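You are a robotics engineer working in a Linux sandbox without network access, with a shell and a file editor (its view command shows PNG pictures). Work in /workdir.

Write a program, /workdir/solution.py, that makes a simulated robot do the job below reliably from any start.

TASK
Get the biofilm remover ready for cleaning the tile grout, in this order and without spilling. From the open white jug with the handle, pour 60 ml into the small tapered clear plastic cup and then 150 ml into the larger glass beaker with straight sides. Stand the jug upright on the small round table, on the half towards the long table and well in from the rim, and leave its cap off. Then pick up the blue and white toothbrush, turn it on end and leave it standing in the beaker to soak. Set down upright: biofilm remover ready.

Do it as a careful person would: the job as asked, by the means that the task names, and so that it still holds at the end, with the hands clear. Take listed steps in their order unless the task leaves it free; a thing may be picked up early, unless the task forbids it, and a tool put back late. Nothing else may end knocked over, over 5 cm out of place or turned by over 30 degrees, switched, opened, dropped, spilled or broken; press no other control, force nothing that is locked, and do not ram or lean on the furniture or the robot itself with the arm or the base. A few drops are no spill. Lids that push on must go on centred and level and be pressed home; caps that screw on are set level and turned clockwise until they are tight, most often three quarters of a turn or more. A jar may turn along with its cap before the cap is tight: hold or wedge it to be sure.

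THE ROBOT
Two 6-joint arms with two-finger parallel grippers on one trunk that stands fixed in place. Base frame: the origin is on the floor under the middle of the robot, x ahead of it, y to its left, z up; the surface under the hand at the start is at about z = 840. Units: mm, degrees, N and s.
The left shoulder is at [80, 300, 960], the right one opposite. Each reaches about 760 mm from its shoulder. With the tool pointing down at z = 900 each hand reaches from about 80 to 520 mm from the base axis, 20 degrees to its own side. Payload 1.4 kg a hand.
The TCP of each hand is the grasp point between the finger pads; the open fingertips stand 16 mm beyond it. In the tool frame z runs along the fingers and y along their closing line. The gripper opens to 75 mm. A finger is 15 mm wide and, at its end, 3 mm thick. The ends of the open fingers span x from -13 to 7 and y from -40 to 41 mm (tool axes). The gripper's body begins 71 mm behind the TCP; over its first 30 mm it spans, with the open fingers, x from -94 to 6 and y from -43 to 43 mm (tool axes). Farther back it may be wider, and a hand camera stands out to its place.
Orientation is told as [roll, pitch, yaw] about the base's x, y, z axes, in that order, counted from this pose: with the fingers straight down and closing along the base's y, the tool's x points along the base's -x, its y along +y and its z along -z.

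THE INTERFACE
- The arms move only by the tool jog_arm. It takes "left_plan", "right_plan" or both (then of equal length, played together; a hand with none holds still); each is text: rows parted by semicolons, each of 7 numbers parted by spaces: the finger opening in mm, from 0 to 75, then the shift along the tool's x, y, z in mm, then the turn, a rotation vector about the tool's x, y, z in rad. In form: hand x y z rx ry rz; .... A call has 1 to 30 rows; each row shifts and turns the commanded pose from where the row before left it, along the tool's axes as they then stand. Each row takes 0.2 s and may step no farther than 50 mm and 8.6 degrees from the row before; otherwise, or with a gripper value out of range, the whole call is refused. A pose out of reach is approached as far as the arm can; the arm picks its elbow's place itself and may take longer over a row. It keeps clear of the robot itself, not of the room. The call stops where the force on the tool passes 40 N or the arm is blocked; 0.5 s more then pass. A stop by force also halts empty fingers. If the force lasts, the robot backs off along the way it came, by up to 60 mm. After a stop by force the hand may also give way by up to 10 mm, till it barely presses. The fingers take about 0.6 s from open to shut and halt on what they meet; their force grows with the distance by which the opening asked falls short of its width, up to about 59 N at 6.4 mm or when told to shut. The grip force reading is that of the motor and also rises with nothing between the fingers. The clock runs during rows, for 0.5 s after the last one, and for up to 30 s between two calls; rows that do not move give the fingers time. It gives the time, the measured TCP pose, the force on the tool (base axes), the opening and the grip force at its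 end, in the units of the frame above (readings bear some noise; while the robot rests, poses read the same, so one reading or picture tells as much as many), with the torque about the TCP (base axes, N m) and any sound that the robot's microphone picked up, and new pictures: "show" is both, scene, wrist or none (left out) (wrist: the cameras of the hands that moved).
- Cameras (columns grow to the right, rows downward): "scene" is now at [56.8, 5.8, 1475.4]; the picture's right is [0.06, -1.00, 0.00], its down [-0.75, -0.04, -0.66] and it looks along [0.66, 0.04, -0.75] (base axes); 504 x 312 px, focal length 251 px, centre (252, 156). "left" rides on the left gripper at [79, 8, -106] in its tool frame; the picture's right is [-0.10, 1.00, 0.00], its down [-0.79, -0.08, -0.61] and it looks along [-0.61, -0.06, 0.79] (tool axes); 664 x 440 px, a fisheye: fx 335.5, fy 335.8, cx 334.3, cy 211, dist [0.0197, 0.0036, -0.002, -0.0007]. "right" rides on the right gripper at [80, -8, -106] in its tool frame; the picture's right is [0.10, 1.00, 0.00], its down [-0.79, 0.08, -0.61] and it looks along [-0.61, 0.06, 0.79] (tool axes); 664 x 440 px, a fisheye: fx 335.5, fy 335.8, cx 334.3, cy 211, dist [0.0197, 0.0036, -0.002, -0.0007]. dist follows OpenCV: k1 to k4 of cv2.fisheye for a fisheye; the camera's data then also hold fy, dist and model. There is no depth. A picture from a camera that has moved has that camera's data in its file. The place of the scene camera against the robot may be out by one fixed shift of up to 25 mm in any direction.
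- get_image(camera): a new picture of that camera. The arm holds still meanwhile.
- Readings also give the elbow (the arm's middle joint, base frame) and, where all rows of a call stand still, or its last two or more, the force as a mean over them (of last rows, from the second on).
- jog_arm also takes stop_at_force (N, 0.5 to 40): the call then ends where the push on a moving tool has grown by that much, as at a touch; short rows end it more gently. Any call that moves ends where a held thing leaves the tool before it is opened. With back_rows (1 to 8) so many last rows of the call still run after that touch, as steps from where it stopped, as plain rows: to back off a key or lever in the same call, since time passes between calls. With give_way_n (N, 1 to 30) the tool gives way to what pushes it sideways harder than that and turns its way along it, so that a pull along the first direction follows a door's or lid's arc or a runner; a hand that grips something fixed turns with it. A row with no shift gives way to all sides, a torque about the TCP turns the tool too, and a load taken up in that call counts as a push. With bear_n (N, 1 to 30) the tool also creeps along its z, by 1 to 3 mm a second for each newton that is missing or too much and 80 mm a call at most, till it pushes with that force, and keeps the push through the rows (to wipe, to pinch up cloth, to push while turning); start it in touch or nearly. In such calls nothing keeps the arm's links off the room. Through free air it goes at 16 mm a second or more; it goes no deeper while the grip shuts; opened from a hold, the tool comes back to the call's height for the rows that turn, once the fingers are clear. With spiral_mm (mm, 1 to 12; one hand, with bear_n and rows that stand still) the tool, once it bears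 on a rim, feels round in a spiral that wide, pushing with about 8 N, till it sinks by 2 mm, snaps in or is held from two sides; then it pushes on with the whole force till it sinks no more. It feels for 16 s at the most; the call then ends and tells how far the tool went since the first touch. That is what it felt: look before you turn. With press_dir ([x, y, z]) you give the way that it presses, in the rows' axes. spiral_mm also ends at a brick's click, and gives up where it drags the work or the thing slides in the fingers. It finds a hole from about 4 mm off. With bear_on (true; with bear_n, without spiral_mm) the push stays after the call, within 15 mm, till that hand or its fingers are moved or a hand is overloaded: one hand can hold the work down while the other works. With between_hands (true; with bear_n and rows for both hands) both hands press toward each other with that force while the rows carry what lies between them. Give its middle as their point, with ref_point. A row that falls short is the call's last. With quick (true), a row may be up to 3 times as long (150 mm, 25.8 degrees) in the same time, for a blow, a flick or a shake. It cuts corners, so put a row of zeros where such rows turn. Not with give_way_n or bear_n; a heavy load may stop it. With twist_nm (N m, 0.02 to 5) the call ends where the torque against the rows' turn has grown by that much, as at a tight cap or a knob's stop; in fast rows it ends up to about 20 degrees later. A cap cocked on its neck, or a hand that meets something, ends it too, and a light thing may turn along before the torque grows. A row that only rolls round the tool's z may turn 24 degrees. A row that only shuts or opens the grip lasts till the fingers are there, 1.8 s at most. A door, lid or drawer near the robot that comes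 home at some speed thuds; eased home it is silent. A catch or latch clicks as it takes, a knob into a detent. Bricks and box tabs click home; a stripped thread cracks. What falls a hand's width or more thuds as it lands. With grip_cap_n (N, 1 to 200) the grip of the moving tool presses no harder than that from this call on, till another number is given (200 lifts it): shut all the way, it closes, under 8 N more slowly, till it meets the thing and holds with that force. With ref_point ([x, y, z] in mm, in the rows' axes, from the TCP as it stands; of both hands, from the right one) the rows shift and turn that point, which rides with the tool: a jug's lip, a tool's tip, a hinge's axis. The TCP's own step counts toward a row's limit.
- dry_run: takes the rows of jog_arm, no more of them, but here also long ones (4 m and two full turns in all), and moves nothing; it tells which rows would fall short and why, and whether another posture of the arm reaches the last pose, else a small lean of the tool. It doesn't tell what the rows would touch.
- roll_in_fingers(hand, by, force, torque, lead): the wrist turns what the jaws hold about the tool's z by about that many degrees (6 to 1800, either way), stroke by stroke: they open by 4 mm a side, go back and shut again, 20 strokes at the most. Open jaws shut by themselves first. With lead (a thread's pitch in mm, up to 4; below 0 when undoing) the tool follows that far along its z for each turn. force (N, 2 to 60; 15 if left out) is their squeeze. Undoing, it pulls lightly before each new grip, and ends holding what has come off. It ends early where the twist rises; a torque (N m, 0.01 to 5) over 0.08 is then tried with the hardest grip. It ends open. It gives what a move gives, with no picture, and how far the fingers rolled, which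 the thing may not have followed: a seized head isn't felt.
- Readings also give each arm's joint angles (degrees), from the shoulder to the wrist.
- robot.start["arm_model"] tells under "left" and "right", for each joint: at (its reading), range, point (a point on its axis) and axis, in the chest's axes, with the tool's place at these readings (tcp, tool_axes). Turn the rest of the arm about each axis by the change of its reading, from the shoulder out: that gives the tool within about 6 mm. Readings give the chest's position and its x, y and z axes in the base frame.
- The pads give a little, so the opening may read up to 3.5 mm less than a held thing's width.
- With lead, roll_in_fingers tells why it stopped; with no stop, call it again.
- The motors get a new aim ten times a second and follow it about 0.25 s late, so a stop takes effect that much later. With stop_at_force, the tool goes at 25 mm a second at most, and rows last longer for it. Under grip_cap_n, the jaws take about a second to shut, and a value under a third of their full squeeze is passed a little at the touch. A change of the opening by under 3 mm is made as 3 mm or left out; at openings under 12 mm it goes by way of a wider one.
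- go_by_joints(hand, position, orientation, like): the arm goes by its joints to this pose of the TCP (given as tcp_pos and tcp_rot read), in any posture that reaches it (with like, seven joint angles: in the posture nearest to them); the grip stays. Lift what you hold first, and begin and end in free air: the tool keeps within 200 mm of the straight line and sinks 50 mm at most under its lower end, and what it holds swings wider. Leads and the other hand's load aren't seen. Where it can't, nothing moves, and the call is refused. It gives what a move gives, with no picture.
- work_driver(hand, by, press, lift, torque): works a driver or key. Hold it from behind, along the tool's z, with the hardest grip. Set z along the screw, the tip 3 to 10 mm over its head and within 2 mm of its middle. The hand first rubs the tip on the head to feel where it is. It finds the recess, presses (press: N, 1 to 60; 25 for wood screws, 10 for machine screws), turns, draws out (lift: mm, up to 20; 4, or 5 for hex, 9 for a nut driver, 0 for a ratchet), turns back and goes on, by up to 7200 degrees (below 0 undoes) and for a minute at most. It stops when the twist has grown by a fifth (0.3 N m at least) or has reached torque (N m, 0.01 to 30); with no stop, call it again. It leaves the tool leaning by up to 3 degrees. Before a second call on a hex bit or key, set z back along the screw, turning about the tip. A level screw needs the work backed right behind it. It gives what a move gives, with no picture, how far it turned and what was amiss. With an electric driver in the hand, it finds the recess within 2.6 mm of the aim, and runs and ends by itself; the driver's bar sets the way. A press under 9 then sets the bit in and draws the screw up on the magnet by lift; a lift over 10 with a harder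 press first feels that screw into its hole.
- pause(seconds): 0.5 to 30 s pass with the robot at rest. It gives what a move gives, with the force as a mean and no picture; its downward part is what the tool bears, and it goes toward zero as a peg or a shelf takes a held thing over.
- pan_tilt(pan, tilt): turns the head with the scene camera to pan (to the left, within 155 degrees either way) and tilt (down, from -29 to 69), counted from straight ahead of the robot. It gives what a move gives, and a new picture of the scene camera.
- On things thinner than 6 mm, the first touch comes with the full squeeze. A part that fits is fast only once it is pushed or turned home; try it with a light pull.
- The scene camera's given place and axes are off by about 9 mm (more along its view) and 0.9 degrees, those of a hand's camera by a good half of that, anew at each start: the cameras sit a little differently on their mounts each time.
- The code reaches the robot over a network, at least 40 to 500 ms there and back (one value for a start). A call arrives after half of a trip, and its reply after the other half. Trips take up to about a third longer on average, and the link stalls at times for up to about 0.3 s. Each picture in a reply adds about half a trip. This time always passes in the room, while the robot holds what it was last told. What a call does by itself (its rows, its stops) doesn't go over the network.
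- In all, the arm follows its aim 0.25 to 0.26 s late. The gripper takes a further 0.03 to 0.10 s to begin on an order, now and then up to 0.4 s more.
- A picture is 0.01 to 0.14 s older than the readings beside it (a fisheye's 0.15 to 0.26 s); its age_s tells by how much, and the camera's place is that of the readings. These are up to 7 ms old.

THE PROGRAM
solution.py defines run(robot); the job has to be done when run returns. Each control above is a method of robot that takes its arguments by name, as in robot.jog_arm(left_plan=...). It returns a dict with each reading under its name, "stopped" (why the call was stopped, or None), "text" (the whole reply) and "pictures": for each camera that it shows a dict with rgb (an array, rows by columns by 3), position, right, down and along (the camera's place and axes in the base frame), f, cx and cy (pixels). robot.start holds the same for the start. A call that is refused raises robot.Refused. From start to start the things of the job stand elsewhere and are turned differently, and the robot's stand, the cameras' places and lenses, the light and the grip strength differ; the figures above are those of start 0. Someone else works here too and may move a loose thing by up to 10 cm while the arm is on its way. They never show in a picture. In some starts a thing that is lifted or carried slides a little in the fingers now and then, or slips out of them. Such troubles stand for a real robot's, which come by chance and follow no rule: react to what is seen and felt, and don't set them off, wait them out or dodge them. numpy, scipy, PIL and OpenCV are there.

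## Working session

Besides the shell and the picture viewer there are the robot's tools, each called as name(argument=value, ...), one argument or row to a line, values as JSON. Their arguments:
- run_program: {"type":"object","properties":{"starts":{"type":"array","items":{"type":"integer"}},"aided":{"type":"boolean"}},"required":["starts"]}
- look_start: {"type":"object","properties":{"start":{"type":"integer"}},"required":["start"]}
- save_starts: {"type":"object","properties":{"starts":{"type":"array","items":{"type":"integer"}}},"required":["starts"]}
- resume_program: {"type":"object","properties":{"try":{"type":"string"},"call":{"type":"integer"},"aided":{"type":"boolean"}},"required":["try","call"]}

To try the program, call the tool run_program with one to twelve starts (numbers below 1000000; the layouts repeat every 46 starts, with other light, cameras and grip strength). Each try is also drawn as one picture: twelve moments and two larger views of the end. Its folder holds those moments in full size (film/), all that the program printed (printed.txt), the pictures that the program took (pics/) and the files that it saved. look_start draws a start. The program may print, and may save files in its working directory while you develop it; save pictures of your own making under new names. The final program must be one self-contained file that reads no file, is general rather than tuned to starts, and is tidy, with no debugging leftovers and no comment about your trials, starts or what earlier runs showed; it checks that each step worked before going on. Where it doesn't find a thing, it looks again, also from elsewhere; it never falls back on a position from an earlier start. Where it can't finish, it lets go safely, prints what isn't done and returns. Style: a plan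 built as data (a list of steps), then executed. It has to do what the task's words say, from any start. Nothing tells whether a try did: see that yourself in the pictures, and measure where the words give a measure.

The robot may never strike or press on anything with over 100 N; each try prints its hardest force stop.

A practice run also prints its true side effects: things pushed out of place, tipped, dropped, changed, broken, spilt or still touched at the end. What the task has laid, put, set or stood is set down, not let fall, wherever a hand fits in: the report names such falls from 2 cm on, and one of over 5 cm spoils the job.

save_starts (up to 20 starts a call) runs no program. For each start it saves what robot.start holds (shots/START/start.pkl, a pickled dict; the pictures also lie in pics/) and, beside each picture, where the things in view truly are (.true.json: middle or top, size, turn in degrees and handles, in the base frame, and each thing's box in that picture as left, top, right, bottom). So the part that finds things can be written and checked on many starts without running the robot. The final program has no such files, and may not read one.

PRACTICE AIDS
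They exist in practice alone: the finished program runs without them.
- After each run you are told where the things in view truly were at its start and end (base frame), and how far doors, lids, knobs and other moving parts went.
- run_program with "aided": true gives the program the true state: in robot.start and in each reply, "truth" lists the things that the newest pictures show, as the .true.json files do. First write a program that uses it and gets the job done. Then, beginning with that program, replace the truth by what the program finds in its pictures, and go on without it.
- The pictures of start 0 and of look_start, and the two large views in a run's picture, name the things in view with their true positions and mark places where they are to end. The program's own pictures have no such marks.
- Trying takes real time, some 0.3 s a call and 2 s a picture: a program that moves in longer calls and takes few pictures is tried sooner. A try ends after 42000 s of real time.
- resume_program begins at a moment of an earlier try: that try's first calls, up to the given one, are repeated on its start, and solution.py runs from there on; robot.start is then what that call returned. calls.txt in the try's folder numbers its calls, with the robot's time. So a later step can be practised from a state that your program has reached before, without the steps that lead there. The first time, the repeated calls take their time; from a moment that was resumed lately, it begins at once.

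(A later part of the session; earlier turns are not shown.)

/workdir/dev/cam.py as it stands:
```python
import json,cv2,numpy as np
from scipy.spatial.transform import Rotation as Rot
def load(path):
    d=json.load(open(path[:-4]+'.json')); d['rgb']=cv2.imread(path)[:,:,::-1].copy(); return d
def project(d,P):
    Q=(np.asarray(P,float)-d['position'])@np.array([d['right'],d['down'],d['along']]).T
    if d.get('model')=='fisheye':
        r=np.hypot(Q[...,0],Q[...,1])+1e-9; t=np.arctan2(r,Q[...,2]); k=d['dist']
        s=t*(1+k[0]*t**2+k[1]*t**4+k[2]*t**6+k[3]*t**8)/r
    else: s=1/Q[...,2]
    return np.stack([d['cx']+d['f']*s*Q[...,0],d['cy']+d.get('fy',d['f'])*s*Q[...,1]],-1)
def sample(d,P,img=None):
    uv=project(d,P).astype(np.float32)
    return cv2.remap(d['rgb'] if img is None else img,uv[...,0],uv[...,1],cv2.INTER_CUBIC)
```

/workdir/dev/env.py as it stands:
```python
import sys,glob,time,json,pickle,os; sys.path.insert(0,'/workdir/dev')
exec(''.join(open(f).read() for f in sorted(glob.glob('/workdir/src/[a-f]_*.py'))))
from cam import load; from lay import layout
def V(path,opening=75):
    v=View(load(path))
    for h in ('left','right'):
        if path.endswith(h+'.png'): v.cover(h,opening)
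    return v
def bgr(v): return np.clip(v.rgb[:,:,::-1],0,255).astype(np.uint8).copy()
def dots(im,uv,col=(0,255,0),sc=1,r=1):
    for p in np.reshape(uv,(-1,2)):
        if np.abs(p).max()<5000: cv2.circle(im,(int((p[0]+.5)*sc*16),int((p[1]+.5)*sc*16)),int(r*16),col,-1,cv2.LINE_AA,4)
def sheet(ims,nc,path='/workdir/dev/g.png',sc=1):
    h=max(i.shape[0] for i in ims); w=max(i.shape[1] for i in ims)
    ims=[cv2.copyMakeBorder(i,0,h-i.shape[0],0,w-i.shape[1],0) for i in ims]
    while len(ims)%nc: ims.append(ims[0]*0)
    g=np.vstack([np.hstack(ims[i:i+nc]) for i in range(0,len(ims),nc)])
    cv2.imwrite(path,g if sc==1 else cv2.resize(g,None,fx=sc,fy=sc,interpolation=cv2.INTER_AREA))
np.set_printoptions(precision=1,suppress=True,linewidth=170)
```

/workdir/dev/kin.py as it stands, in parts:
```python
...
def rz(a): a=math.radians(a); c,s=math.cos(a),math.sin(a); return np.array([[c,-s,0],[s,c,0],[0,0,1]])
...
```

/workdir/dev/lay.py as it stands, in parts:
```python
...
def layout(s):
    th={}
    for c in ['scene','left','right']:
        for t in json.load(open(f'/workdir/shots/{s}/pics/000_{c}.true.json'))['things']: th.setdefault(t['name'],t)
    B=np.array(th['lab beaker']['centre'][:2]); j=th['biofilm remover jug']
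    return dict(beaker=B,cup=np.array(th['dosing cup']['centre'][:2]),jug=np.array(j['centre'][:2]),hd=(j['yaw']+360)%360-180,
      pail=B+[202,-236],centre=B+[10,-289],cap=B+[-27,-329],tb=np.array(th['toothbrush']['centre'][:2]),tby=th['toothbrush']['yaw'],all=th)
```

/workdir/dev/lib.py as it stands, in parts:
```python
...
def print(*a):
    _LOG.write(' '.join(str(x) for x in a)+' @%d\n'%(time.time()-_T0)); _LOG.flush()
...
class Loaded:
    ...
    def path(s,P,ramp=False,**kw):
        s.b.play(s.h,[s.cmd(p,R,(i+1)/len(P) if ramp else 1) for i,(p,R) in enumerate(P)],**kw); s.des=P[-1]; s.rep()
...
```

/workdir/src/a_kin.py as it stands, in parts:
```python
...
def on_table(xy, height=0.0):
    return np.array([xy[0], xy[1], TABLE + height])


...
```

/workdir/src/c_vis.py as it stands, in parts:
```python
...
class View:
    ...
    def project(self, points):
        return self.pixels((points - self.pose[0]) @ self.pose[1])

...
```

View /workdir/dev/g.png

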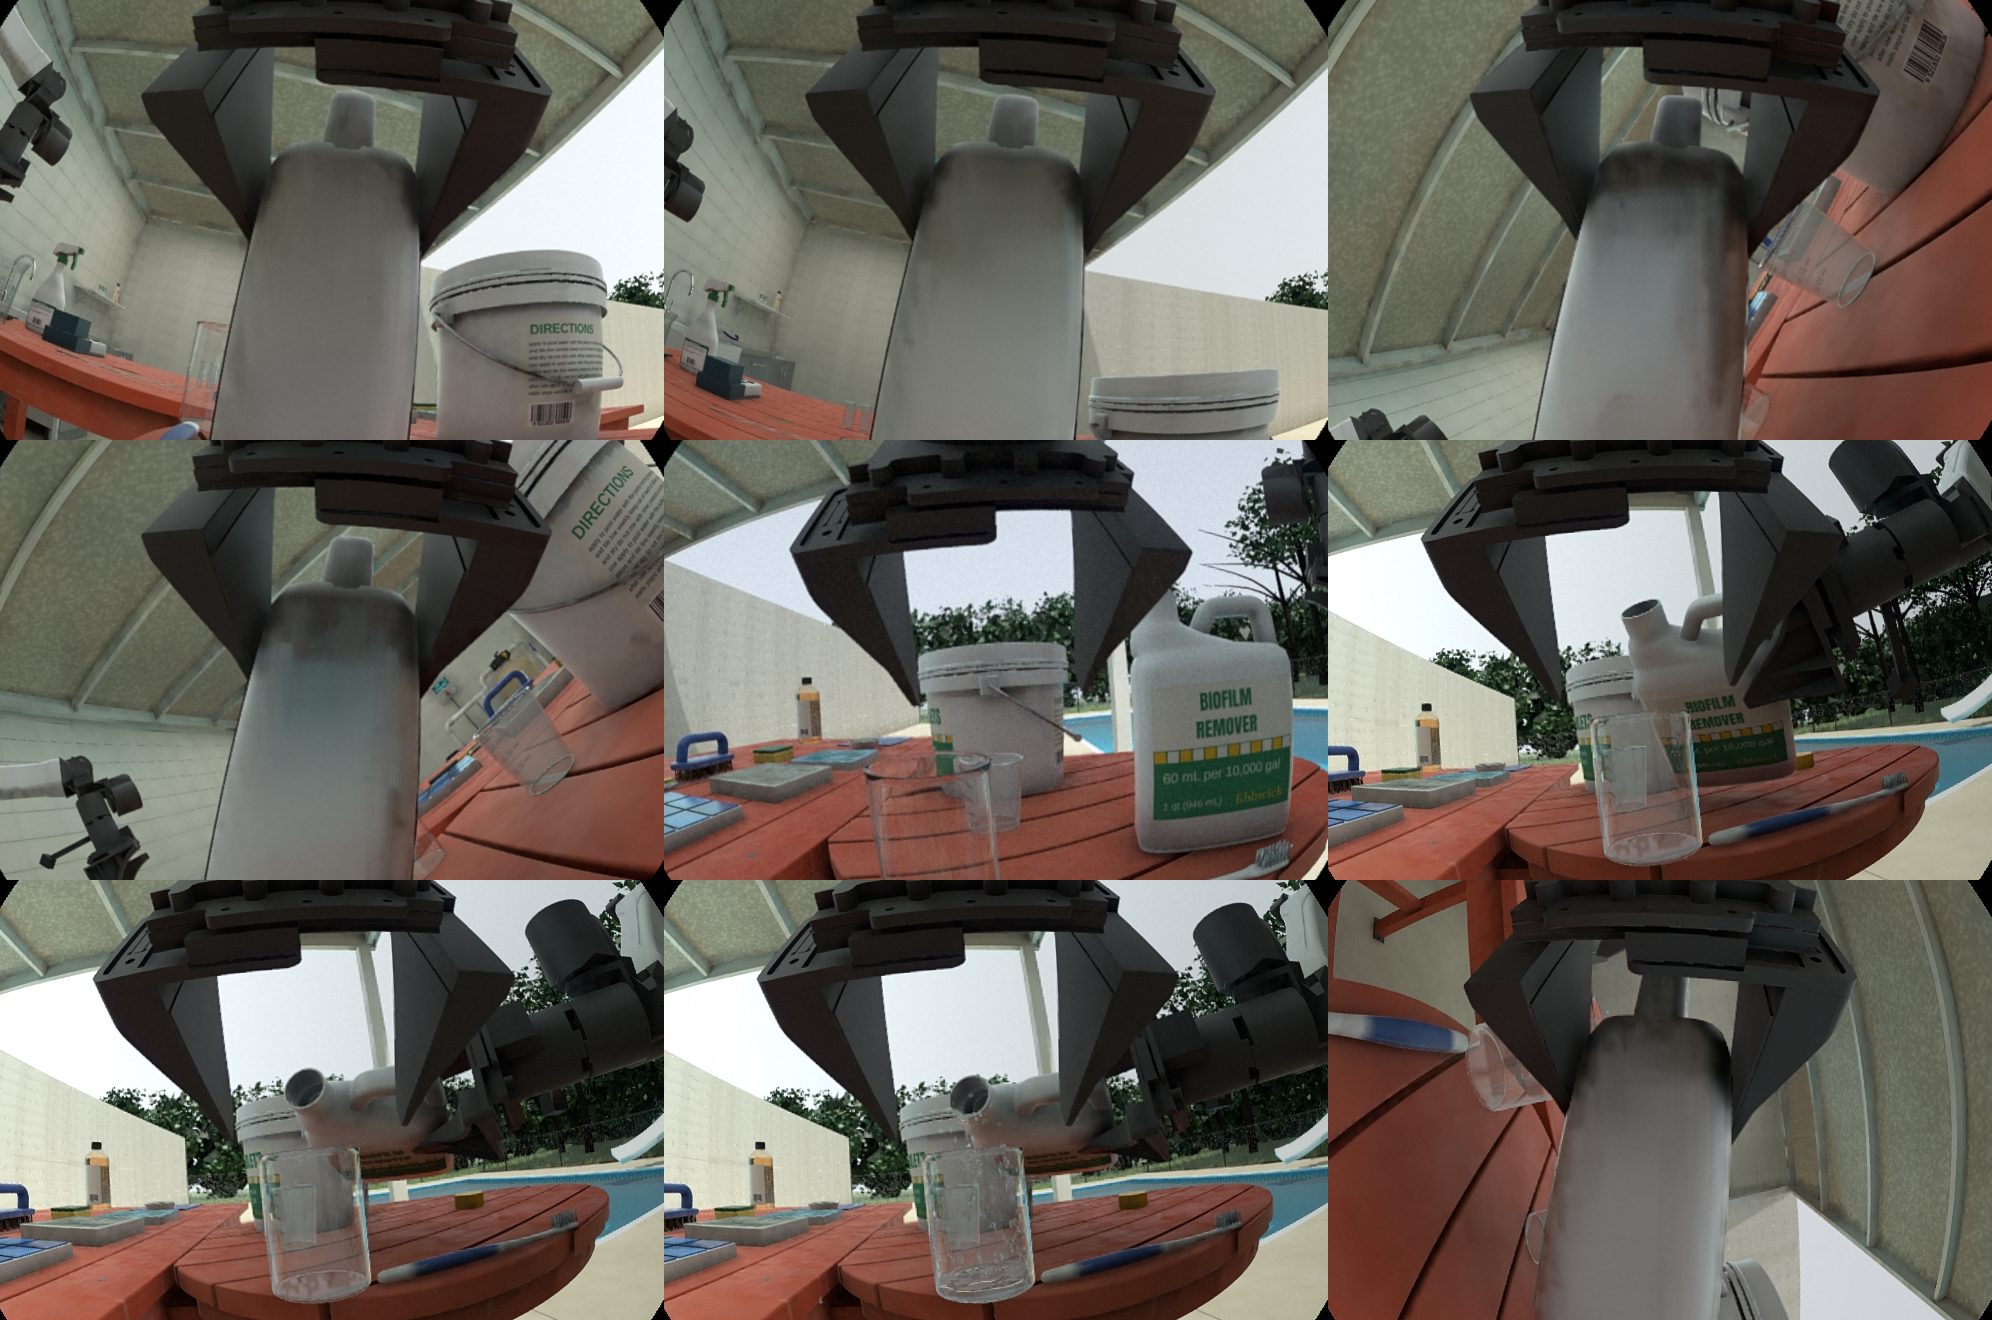

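```bash
cd /workdir; ls runs/020_start19/pics/*left.png runs/020_start20/pics/*left.png; python3 - <<'E'
exec(open('dev/env.py').read())
def crop(p,x,y,w,h,sc):
    im=cv2.imread(p)[::-1,::-1][y:y+h,x:x+w]
    return cv2.resize(im,None,fx=sc,fy=sc,interpolation=cv2.INTER_CUBIC)
ims=[crop('runs/020_start12/pics/088_left.png',260,290,130,130,5),crop('runs/020_start12/pics/073_right.png',465,235,130,130,5),crop('runs/020_start12/pics/022_right.png',420,180,130,130,5),
crop('runs/018_start19/pics/099_left.png',210,210,216,216,3),crop('runs/018_start19/pics/112_left.png',210,210,216,216,3),crop('runs/020_start12/pics/070_right.png',420,180,162,162,4)]
sheet(ims,3)
E
python3 - <<'E'
import sys; sys.path.insert(0,'/workdir/dev')
exec(open('/workdir/dev/env.py').read())
for s in range(46):
    L=layout(s); j=L['jug']; d=rz(L['tby'])[:2,0]; t=np.clip((j-L['tb'])@d,-95,95)
    print(s,'jug',j,'hd %4.0f'%L['hd'],'r %.0f'%np.linalg.norm(j-[60,-300]),'cup %.0f bk %.0f pail %.0f cap %.0f tb %.0f'%(*[np.linalg.norm(j-L[k]) for k in('cup','beaker','pail','cap')],np.linalg.norm(j-L['tb']-t*d)),'| tb',L['tb'],L['tby'],L['tb']-L['beaker'],'cup',L['cup']-L['beaker'],'jug',j-L['beaker'])
E
```

```text
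runs/020_start19/pics/000_left.png
runs/020_start19/pics/084_left.png
runs/020_start20/pics/000_left.png
runs/020_start20/pics/084_left.png
0 jug [ 578. -127.] hd  164 r 546 cup 169 bk 165 pail 257 cap 171 tb 99 | tb [516. -49.] -135.0 [-105.  -81.] cup [ 84. -48.] jug [ -43. -159.]
1 jug [ 541. -148.] hd -162 r 504 cup 183 bk 197 pail 288 cap 158 tb 88 | tb [516. -49.] -135.0 [-105.  -81.] cup [ 60. -62.] jug [ -80. -180.]
2 jug [ 595. -163.] hd -177 r 552 cup 215 bk 170 pail 274 cap 173 tb 86 | tb [552. -85.] -135.0 [-104.  -81.] cup [127. -54.] jug [ -61. -159.]
3 jug [ 660. -152.] hd  172 r 618 cup 140 bk 187 pail 240 cap 145 tb 124 | tb [587. -49.] -135.0 [-105.  -81.] cup [ 52. -72.] jug [ -32. -184.]
4 jug [ 612. -193.] hd   71 r 562 cup 136 bk 194 pail 250 cap 141 tb 119 | tb [552. -85.] -135.0 [-104.  -81.] cup [  77. -128.] jug [ -44. -189.]
5 jug [ 585. -158.] hd   30 r 544 cup 163 bk 193 pail 242 cap 139 tb 97 | tb [ 504. -101.] -136.0 [-117. -133.] cup [ 78. -74.] jug [ -36. -190.]
6 jug [ 695. -138.] hd   39 r 655 cup 127 bk 140 pail 192 cap 206 tb 139 | tb [552. -85.] -135.0 [-104.  -81.] cup [129. -45.] jug [  39. -134.]
7 jug [ 600. -136.] hd  -70 r 564 cup 111 bk 169 pail 233 cap 161 tb 105 | tb [498. -87.] -137.0 [-123. -119.] cup [ 63. -95.] jug [ -21. -168.]
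8 jug [ 643. -199.] hd -130 r 592 cup 171 bk 162 pail 195 cap 176 tb 118 | tb [ 524. -145.] 40.0 [ -97. -106.] cup [152. -49.] jug [  22. -160.]
9 jug [636. -55.] hd  145 r 626 cup 168 bk 124 pail 250 cap 207 tb 88 | tb [552. -14.] -135.0 [-104.  -81.] cup [127. -41.] jug [ -20. -122.]
10 jug [572. -86.] hd  -47 r 555 cup 92 bk 194 pail 256 cap 143 tb 115 | tb [516.  21.] -135.0 [-105.  -81.] cup [   8. -116.] jug [ -49. -188.]
11 jug [ 658. -156.] hd    7 r 615 cup 143 bk 191 pail 241 cap 141 tb 118 | tb [578. -69.] 43.0 [-114. -101.] cup [  82. -104.] jug [ -34. -188.]
12 jug [ 541. -128.] hd   33 r 511 cup 168 bk 179 pail 292 cap 177 tb 74 | tb [516. -49.] -135.0 [-105.  -81.] cup [  83. -118.] jug [ -80. -160.]
13 jug [ 639. -146.] hd -135 r 599 cup 156 bk 143 pail 238 cap 187 tb 77 | tb [ 557. -110.] 35.0 [ -99. -106.] cup [103. -42.] jug [ -17. -142.]
14 jug [ 650. -182.] hd   85 r 602 cup 150 bk 178 pail 216 cap 152 tb 138 | tb [552. -85.] -135.0 [-104.  -81.] cup [104. -76.] jug [  -6. -178.]
15 jug [ 624. -144.] hd  101 r 585 cup 147 bk 144 pail 253 cap 189 tb 93 | tb [552. -85.] -135.0 [-104.  -81.] cup [ 95. -65.] jug [ -32. -140.]
16 jug [ 610. -250.] hd -140 r 552 cup 154 bk 211 pail 214 cap 119 tb 105 | tb [ 544. -166.] 49.0 [ -77. -127.] cup [ 71. -81.] jug [ -11. -211.]
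17 jug [ 594. -185.] hd -137 r 546 cup 161 bk 219 pail 230 cap 112 tb 101 | tb [ 507. -129.] 46.0 [-114. -161.] cup [ 81. -98.] jug [ -27. -217.]
18 jug [ 553. -182.] hd   43 r 507 cup 181 bk 225 pail 271 cap 122 tb 120 | tb [516. -49.] -135.0 [-105.  -81.] cup [  90. -125.] jug [ -68. -214.]
19 jug [556. -96.] hd   19 r 536 cup 204 bk 208 pail 270 cap 136 tb 111 | tb [516.  21.] -135.0 [-105.  -81.] cup [112. -96.] jug [ -65. -198.]
20 jug [ 559. -130.] hd   30 r 527 cup 188 bk 173 pail 274 cap 171 tb 88 | tb [516. -49.] -135.0 [-105.  -81.] cup [109. -84.] jug [ -62. -162.]
21 jug [ 578. -163.] hd   60 r 536 cup 154 bk 200 pail 248 cap 135 tb 94 | tb [ 496. -117.] 58.0 [-125. -149.] cup [ 71. -92.] jug [ -43. -195.]
22 jug [ 576. -243.] hd  140 r 519 cup 159 bk 209 pail 249 cap 126 tb 104 | tb [ 507. -165.] -144.0 [-114. -126.] cup [  82. -108.] jug [ -45. -204.]
23 jug [ 628. -156.] hd   30 r 586 cup 158 bk 188 pail 201 cap 145 tb 132 | tb [513. -90.] -114.0 [-108. -122.] cup [ 96. -57.] jug [   7. -188.]
24 jug [ 542. -172.] hd  -61 r 499 cup 192 bk 219 pail 283 cap 135 tb 105 | tb [516. -49.] -135.0 [-105.  -81.] cup [ 78. -93.] jug [ -79. -204.]
25 jug [567. -75.] hd -113 r 555 cup 133 bk 185 pail 263 cap 154 tb 96 | tb [499.  -7.] 49.0 [-122. -109.] cup [ 47. -90.] jug [ -54. -177.]
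26 jug [663. -93.] hd   89 r 638 cup 139 bk 132 pail 195 cap 215 tb 120 | tb [506. -74.] -138.0 [-115. -106.] cup [129. -16.] jug [  42. -125.]
27 jug [590. -94.] hd -115 r 569 cup 188 bk 198 pail 236 cap 133 tb 112 | tb [507. -12.] 29.0 [-114. -114.] cup [114. -77.] jug [ -31. -196.]
28 jug [ 585. -136.] hd  107 r 550 cup 128 bk 172 pail 248 cap 161 tb 110 | tb [516. -49.] -135.0 [-105.  -81.] cup [  85. -125.] jug [ -36. -168.]
29 jug [ 645. -161.] hd  -42 r 601 cup 166 bk 199 pail 253 cap 137 tb 120 | tb [587. -49.] -135.0 [-105.  -81.] cup [ 67. -72.] jug [ -47. -193.]
30 jug [ 607. -112.] hd  -31 r 578 cup 196 bk 145 pail 235 cap 185 tb 109 | tb [516. -49.] -135.0 [-105.  -81.] cup [136. -18.] jug [ -14. -144.]
31 jug [ 521. -136.] hd -123 r 489 cup 148 bk 196 pail 310 cap 177 tb 65 | tb [516. -49.] -135.0 [-105.  -81.] cup [ 30. -98.] jug [-100. -168.]
32 jug [ 600. -187.] hd   12 r 552 cup 196 bk 191 pail 263 cap 149 tb 106 | tb [552. -85.] -135.0 [-104.  -81.] cup [112. -82.] jug [ -56. -183.]
33 jug [ 619. -135.] hd   92 r 583 cup 178 bk 167 pail 215 cap 164 tb 134 | tb [516. -49.] -135.0 [-105.  -81.] cup [137. -56.] jug [  -2. -167.]
34 jug [ 551. -155.] hd  -78 r 512 cup 271 bk 200 pail 276 cap 148 tb 108 | tb [589. -49.] -36.0 [-32. -81.] cup [137. -12.] jug [ -70. -187.]
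35 jug [606. -95.] hd   46 r 583 cup 150 bk 198 pail 220 cap 133 tb 106 | tb [465. -75.] -140.0 [-156. -177.] cup [ 74. -76.] jug [ -15. -197.]
36 jug [ 638. -173.] hd  134 r 592 cup 206 bk 170 pail 230 cap 160 tb 102 | tb [ 530. -128.] 38.0 [-126. -124.] cup [118. -14.] jug [ -18. -169.]
37 jug [ 621. -140.] hd   22 r 583 cup 175 bk 210 pail 239 cap 122 tb 112 | tb [550. -41.] 59.0 [-106. -108.] cup [ 91. -85.] jug [ -35. -207.]
38 jug [ 566. -224.] hd    7 r 512 cup 158 bk 193 pail 262 cap 147 tb 102 | tb [ 500. -144.] 50.0 [-121. -105.] cup [ 51. -68.] jug [ -55. -185.]
39 jug [ 590. -158.] hd  168 r 549 cup 211 bk 193 pail 237 cap 139 tb 129 | tb [516. -49.] -135.0 [-105.  -81.] cup [135. -60.] jug [ -31. -190.]
40 jug [544. -80.] hd   55 r 532 cup 168 bk 198 pail 284 cap 155 tb 91 | tb [516.  21.] -135.0 [-105.  -81.] cup [ 65. -92.] jug [ -77. -182.]
41 jug [ 633. -144.] hd  -44 r 594 cup 114 bk 186 pail 268 cap 156 tb 100 | tb [587. -49.] -135.0 [-105.  -81.] cup [  33. -108.] jug [ -59. -176.]
42 jug [ 662. -146.] hd  -28 r 621 cup 129 bk 142 pail 217 cap 190 tb 96 | tb [ 561. -184.] -42.0 [ -95. -180.] cup [118. -78.] jug [   6. -142.]
43 jug [ 617. -192.] hd   52 r 567 cup 139 bk 192 pail 246 cap 142 tb 83 | tb [ 524. -152.] -148.0 [-132. -148.] cup [ 48. -80.] jug [ -39. -188.]
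44 jug [ 595. -148.] hd -162 r 556 cup 222 bk 182 pail 235 cap 149 tb 126 | tb [516. -49.] -135.0 [-105.  -81.] cup [119. -12.] jug [ -26. -180.]
45 jug [ 624. -158.] hd   41 r 582 cup 148 bk 227 pail 234 cap 104 tb 131 | tb [556. -46.] -145.0 [-100. -113.] cup [  68. -116.] jug [ -32. -225.]
```

View /workdir/dev/g.png

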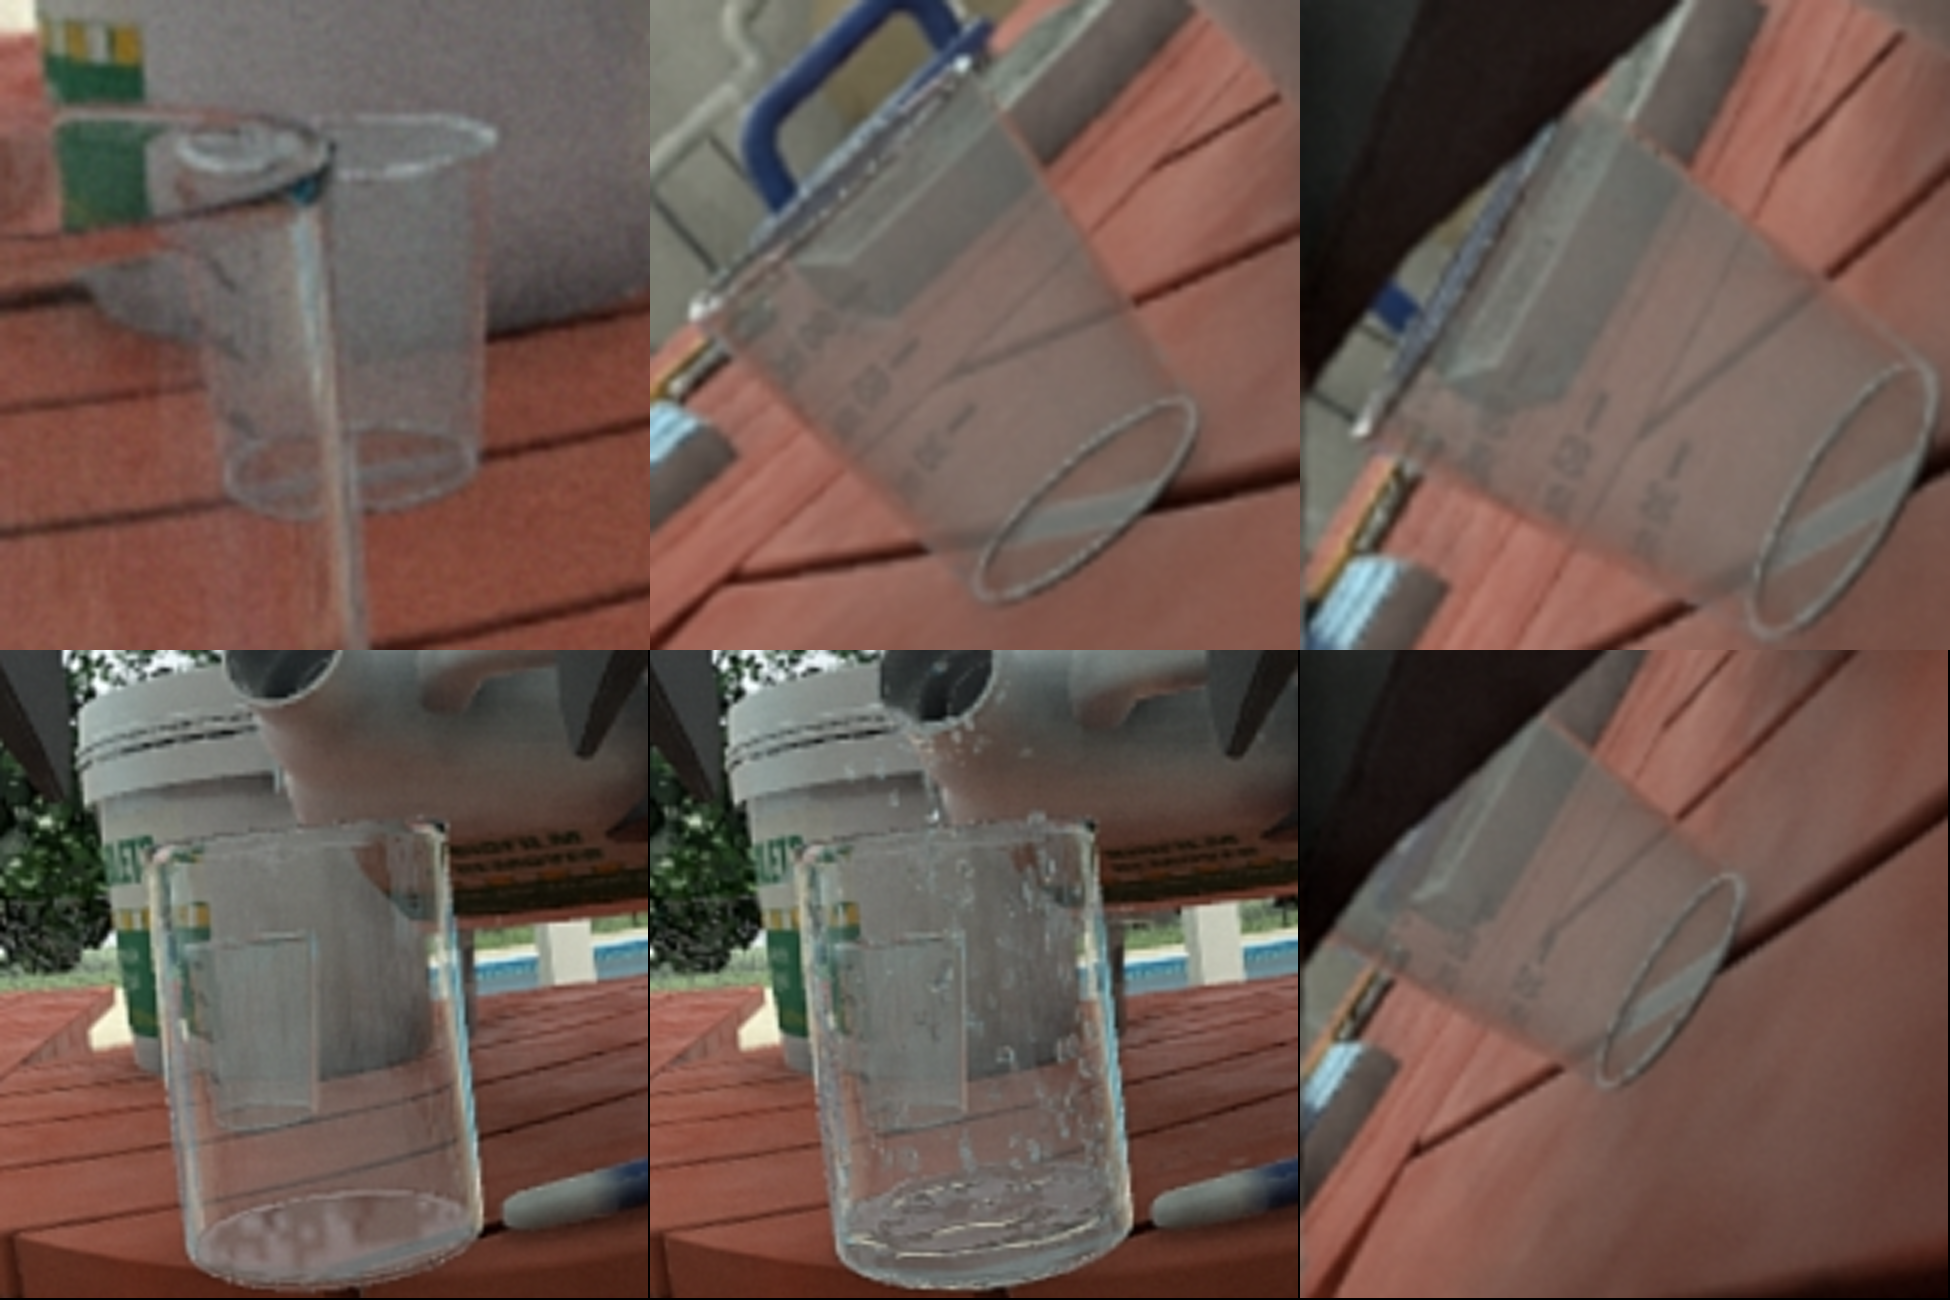

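```bash
cd /workdir; grep "##" runs/020_start20/log.txt | head -30; ls runs/020_start19/pics/*right.png | xargs -n1 basename | tr '\n' ' '; ls runs/020_start20/pics/*right.png | xargs -n1 basename | tr '\n' ' '; python3 - <<'E'
exec(open('dev/env.py').read())
ims=[]
for s in (19,20):
    L=layout(s)
    ps=sorted(glob.glob(f'runs/020_start{s}/pics/*right.png'))
    ps=[ps[i] for i in (5,8,11,14,17,-3,-2)]+[f'runs/020_start{s}/pics/084_left.png']
    for p in ps:
        v=V(p); u=v.project(on_table(L['cup'],45)); im=cv2.copyMakeBorder(bgr(v),200,200,200,200,0)
        x,y=(u+200).astype(int); c=im[y-80:y+80,x-80:x+80][::-1,::-1]
        c=cv2.resize(c,None,fx=3,fy=3,interpolation=cv2.INTER_CUBIC); cv2.putText(c,p[-13:],(5,20),0,.6,(0,255,255),2); ims.append(c)
sheet(ims,4)
E
```

```text
## plan (np.float64(148.0327291833472), np.float64(137.41336554218802), -28, -80) @29
## lip err [ 42.5  26.6 -35.4] tilt 54 @80
## lip err [ 14.9  19.1 -27.3] tilt 66 @179
## lip err [ 3.1  2.3 29.3] tilt 70 @267
## th 65.0 motion 455 103 [166  90] @648
## lip err [-0.6  0.5 -0.7] tilt 72 @665
000_right.png 008_right.png 011_right.png 022_right.png 025_right.png 028_right.png 031_right.png 033_right.png 036_right.png 038_right.png 041_right.png 044_right.png 047_right.png 049_right.png 052_right.png 054_right.png 056_right.png 060_right.png 062_right.png 066_right.png 069_right.png 074_right.png 000_right.png 008_right.png 011_right.png 022_right.png 025_right.png 028_right.png 031_right.png 033_right.png 036_right.png 038_right.png 041_right.png 044_right.png 047_right.png 049_right.png 052_right.png 054_right.png 056_right.png 060_right.png 062_right.png 065_right.png 069_right.png 074_right.png 
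```

View /workdir/dev/g.png

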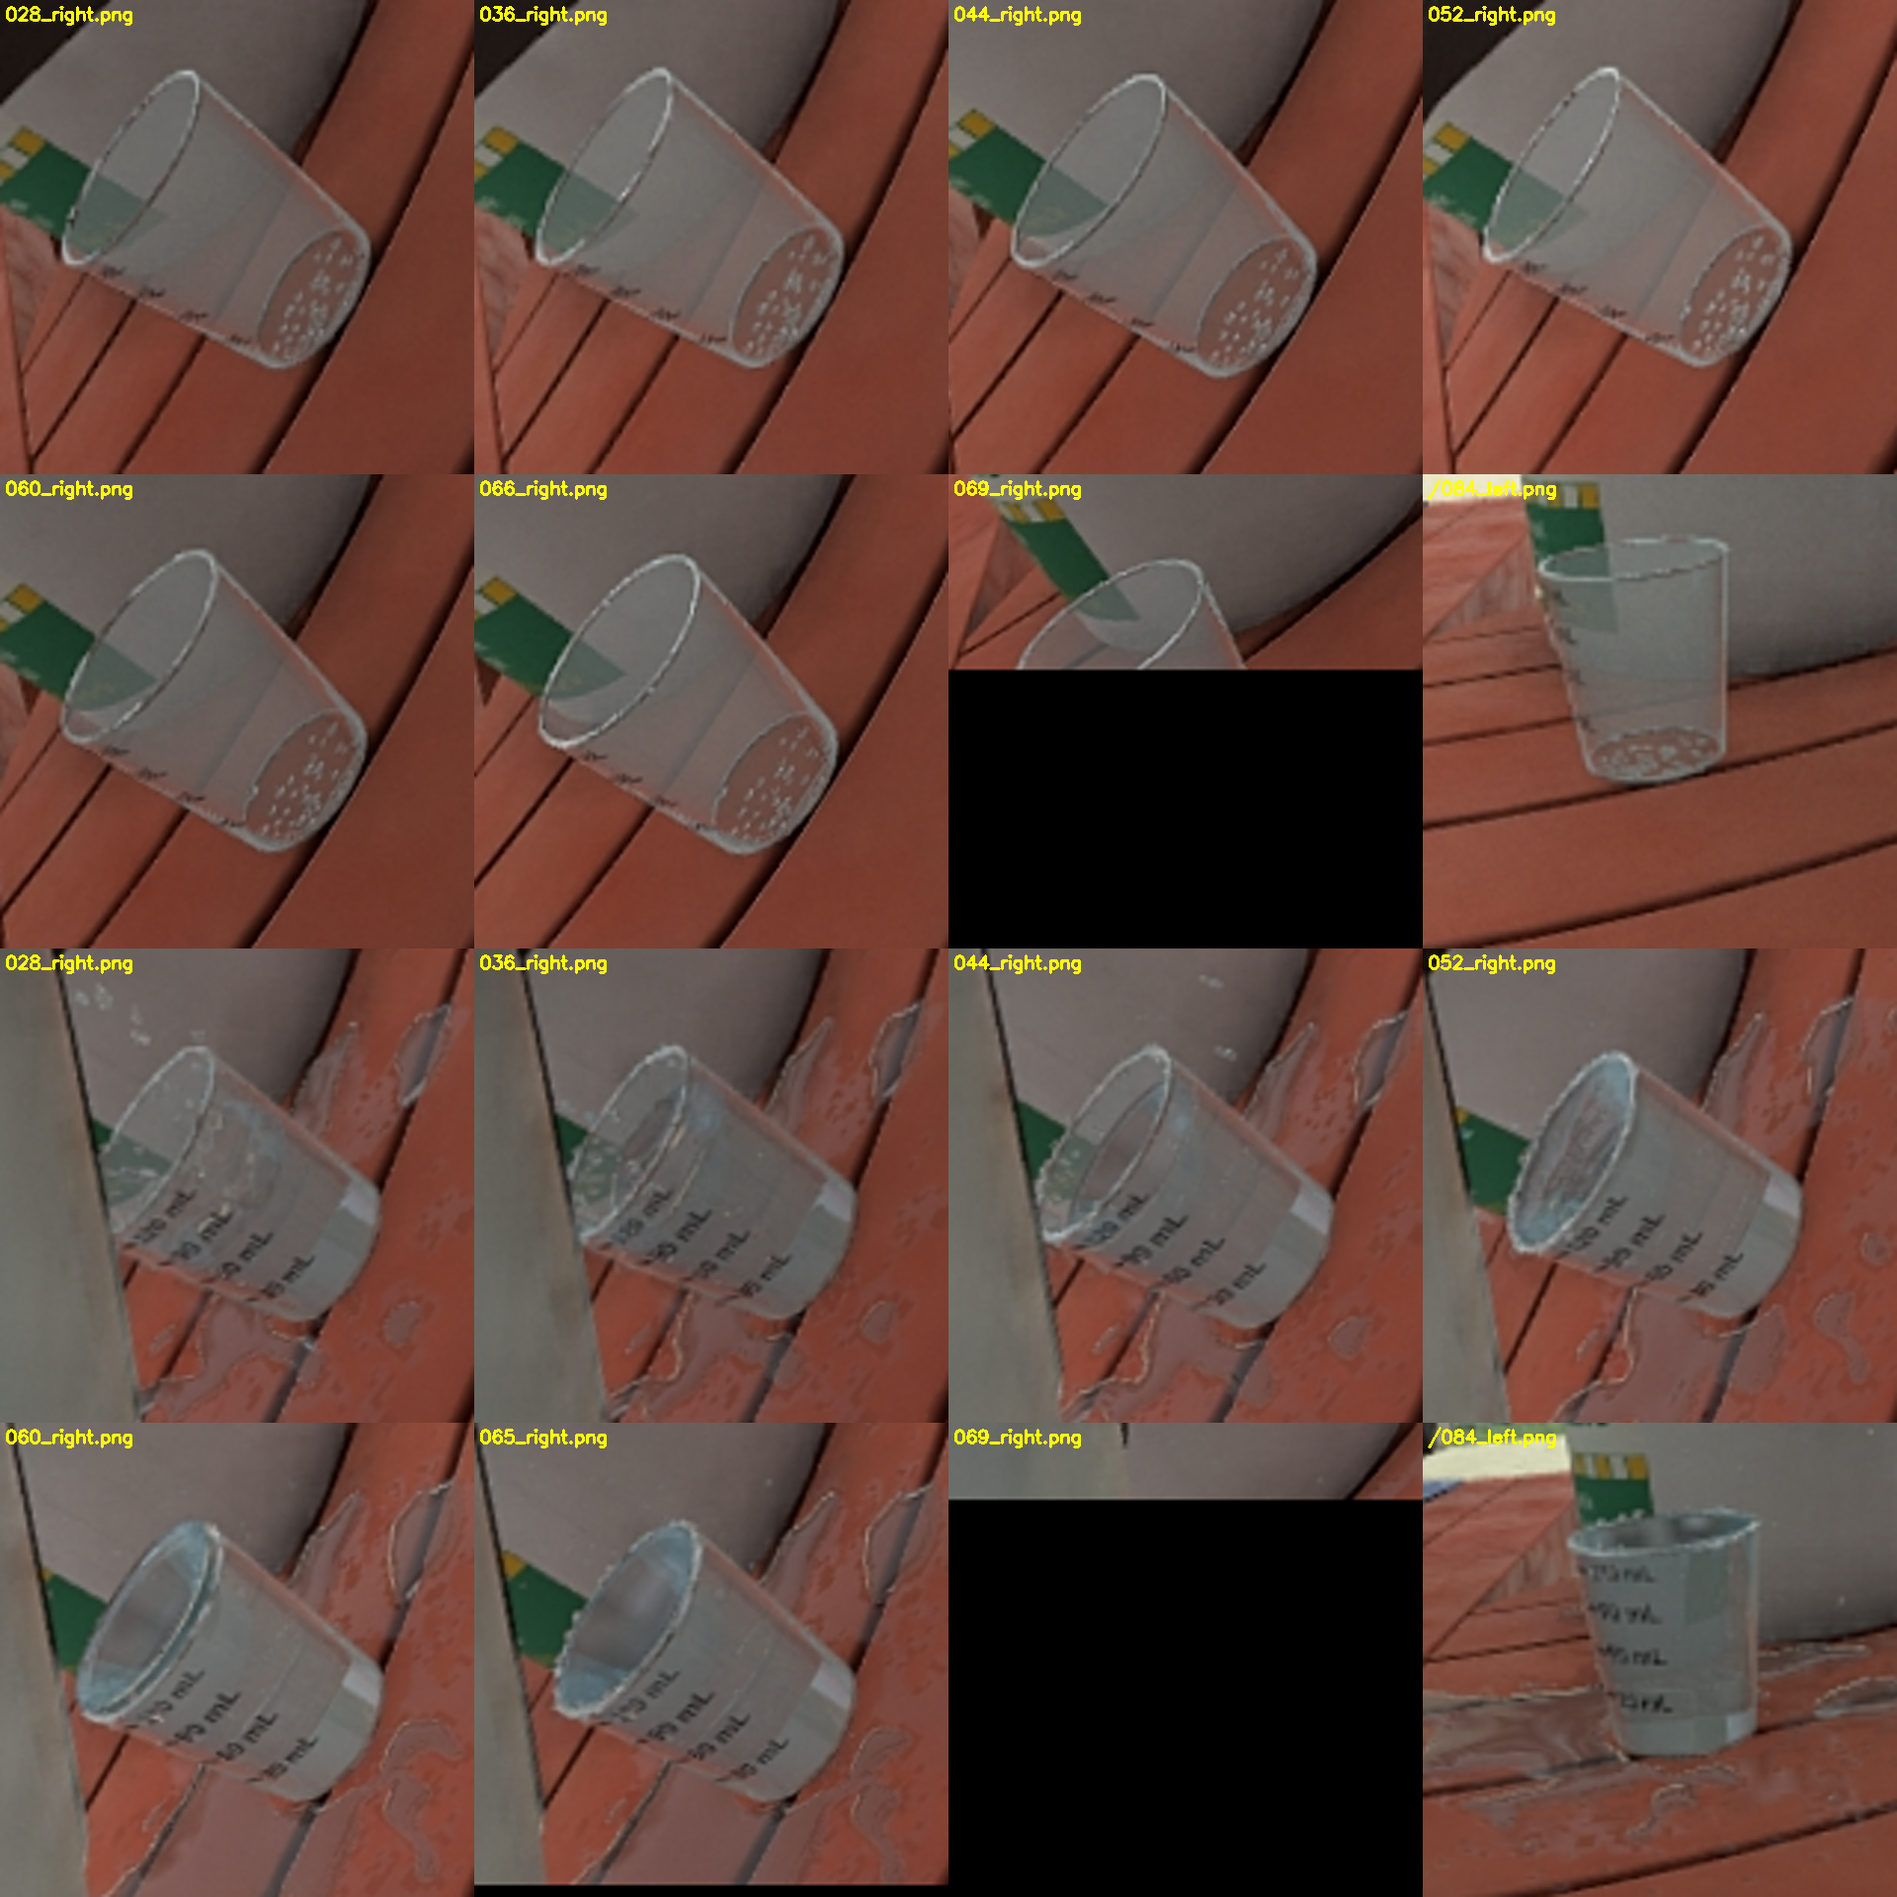

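```bash
cd /workdir; grep -E "^t=" runs/020_start20/log.txt | sed -n 5,16p | cut -c1-220; grep -E "^t=" runs/020_start19/log.txt | sed -n 6,9p | cut -c1-220; python3 - <<'E'
exec(open('dev/env.py').read())
ps=[f'runs/020_start20/pics/{n}.png' for n in('008_right','011_right','022_right','016_scene','018_scene','074_right')]
sheet([cv2.imread(p)[::(1 if 'scene' in p else -1),::(1 if 'scene' in p else -1)].copy() for p in ps],3)
E
```

```text
t=10.4 right [ 523.9 -151.8  953.9] err [-0.5 -1.8  1.9] rot err [-0.1 -0.6  0.1] dq [-0.3 -0.3  0.4 -0.6 -0.4 -0.3] F [-6.6, -2.8, 0.3] M [-0.04, -0.09, 0.05] w 75.1 0.0 @16
t=12.5 right [ 524.  -151.   952.7] err [-0.4 -1.   0.7] rot err [-0.1 -0.4  0.3] dq [-0.2 -0.1  0.3 -0.5 -0.5 -0.4] F [-3.6, -1.8, -0.4] M [0.06, -0.22, 0.07] w 59.6 55.9 @22
t=13.6 right [ 523.8 -151.2 1005.7] err [ -14.7   -6.2 -111.2] rot err [-4.3 18.9 -0.6] dq [-0.2  3.8  4.3 11.3  0.3 -0.1] F [1.7, -1.3, -11.6] M [-0.21, 0.45, 0.06] w 59.6 56.2 @24
t=14.6 right [ 527.1 -149.9 1079.6] err [  -3.6   -3.9 -104.1] rot err [-4.1 17.9 -0.6] dq [-0.2  3.7  3.3 11.5  0.3 -0.2] F [0.0, -0.7, -12.7] M [-0.16, 0.24, -0.02] w 59.6 55.6 @26
t=16.5 right [538.5 -32.8 991.2] err [-10.    6.1 -58.1] rot err [-5.9 10.   5.4] dq [ 0.4  2.3  2.9  6.5 -5.7  0.3] F [-6.5, -6.6, -9.2] M [0.13, 0.37, 0.18] w 59.2 53.0 @32
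t=17.9 right [ 584.7    5.3 1113.5] err [ -4.    8.8 -65.4] rot err [-8.9 10.7  3.6] dq [ 0.3  2.7  2.1  7.7 -3.3 -1.6] F [-1.9, -0.2, -8.8] M [-0.03, 0.15, -0.02] w 58.8 51.2 @35
t=18.9 right [ 633.4   39.7 1065. ] err [  -5.     5.7 -104.6] rot err [-13.8  15.1   3.3] dq [ 0.2  3.6  3.5 10.8 -2.7 -3. ] F [-4.6, -3.4, -10.8] M [-0.23, 0.26, -0.05] w 58.8 50.8 @65
t=20.4 right [ 647.6   44.7 1008.4] err [  -3.8    4.8 -146. ] rot err [-17.8  18.6   2.7] dq [ 0.1  6.2  3.1 12.9 -2.  -4.4] F [16.0, 13.3, -6.8] M [-0.48, 0.46, 0.01] w 58.8 51.0 @164
t=21.8 right [ 634.6   26.4 1048.4] err [  -0.9    5.1 -124.1] rot err [-16.1  16.6   2. ] dq [ 0.1  4.8  2.8 12.1 -1.4 -4.3] F [11.3, 9.3, -6.3] M [-0.48, 0.45, -0.03] w 58.8 51.2 @252
t=24.6 right [ 631.2   24.3 1015.7] err [  -4.2    2.4 -129.3] rot err [-16.8  17.4   1.8] dq [ 0.2  4.9  2.9 13.  -1.1 -4.4] F [3.7, 3.7, -7.9] M [-0.46, 0.46, -0.04] w 58.8 50.8 @460
t=36.1 right [ 631.9   23.4 1022.7] err [  -4.5    1.9 -117.8] rot err [-14.5  15.5   2.2] dq [-0.   4.1  3.8 10.6 -1.9 -3.5] F [-5.5, -4.8, -10.8] M [-0.25, 0.26, 0.07] w 58.8 51.2 @1176
t=41.1 right [ 634.3   26.2 1028.2] err [  -0.8    4.4 -117.6] rot err [-15.4  15.6   1.6] dq [ 0.1  4.8  2.2 11.6 -1.  -4.3] F [10.1, 8.5, -5.1] M [-0.44, 0.39, -0.07] w 58.8 51.2 @1439
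t=12.4 right [ 516.7 -109.5  954.4] err [-1.5 -0.5  2.4] rot err [ 0.1 -0.3 -0.1] dq [ 0.1 -0.6  0.4 -0.1  0.2  0. ] F [-5.0, -0.6, 2.2] M [0.0, -0.01, 0.0] w 60.1 58.3 @21
t=13.6 right [ 519.3 -108.3 1008.3] err [ -12.6   -4.8 -114. ] rot err [-8.1 18.   0.2] dq [ 0.   4.1  3.7 12.  -0.1 -0. ] F [-0.4, -0.1, -13.6] M [0.02, 0.21, 0.04] w 60.1 58.2 @24
t=14.6 right [ 518.8 -109.6 1077.3] err [  -5.2   -2.5 -109.7] rot err [-7.8 17.4  0.2] dq [-0.1  3.5  3.6 12.  -0.3  0. ] F [0.4, 0.8, -11.9] M [-0.09, 0.32, -0.03] w 60.1 58.1 @26
t=16.4 right [ 5.327e+02 -3.000e-01  9.774e+02] err [-14.8   0.4 -79.4] rot err [-9.8 11.5  4.6] dq [ 0.4  3.1  3.8  8.4 -4.5  0.3] F [-2.9, -4.2, -9.7] M [0.0, 0.47, 0.05] w 60.1 58.0 @32
```

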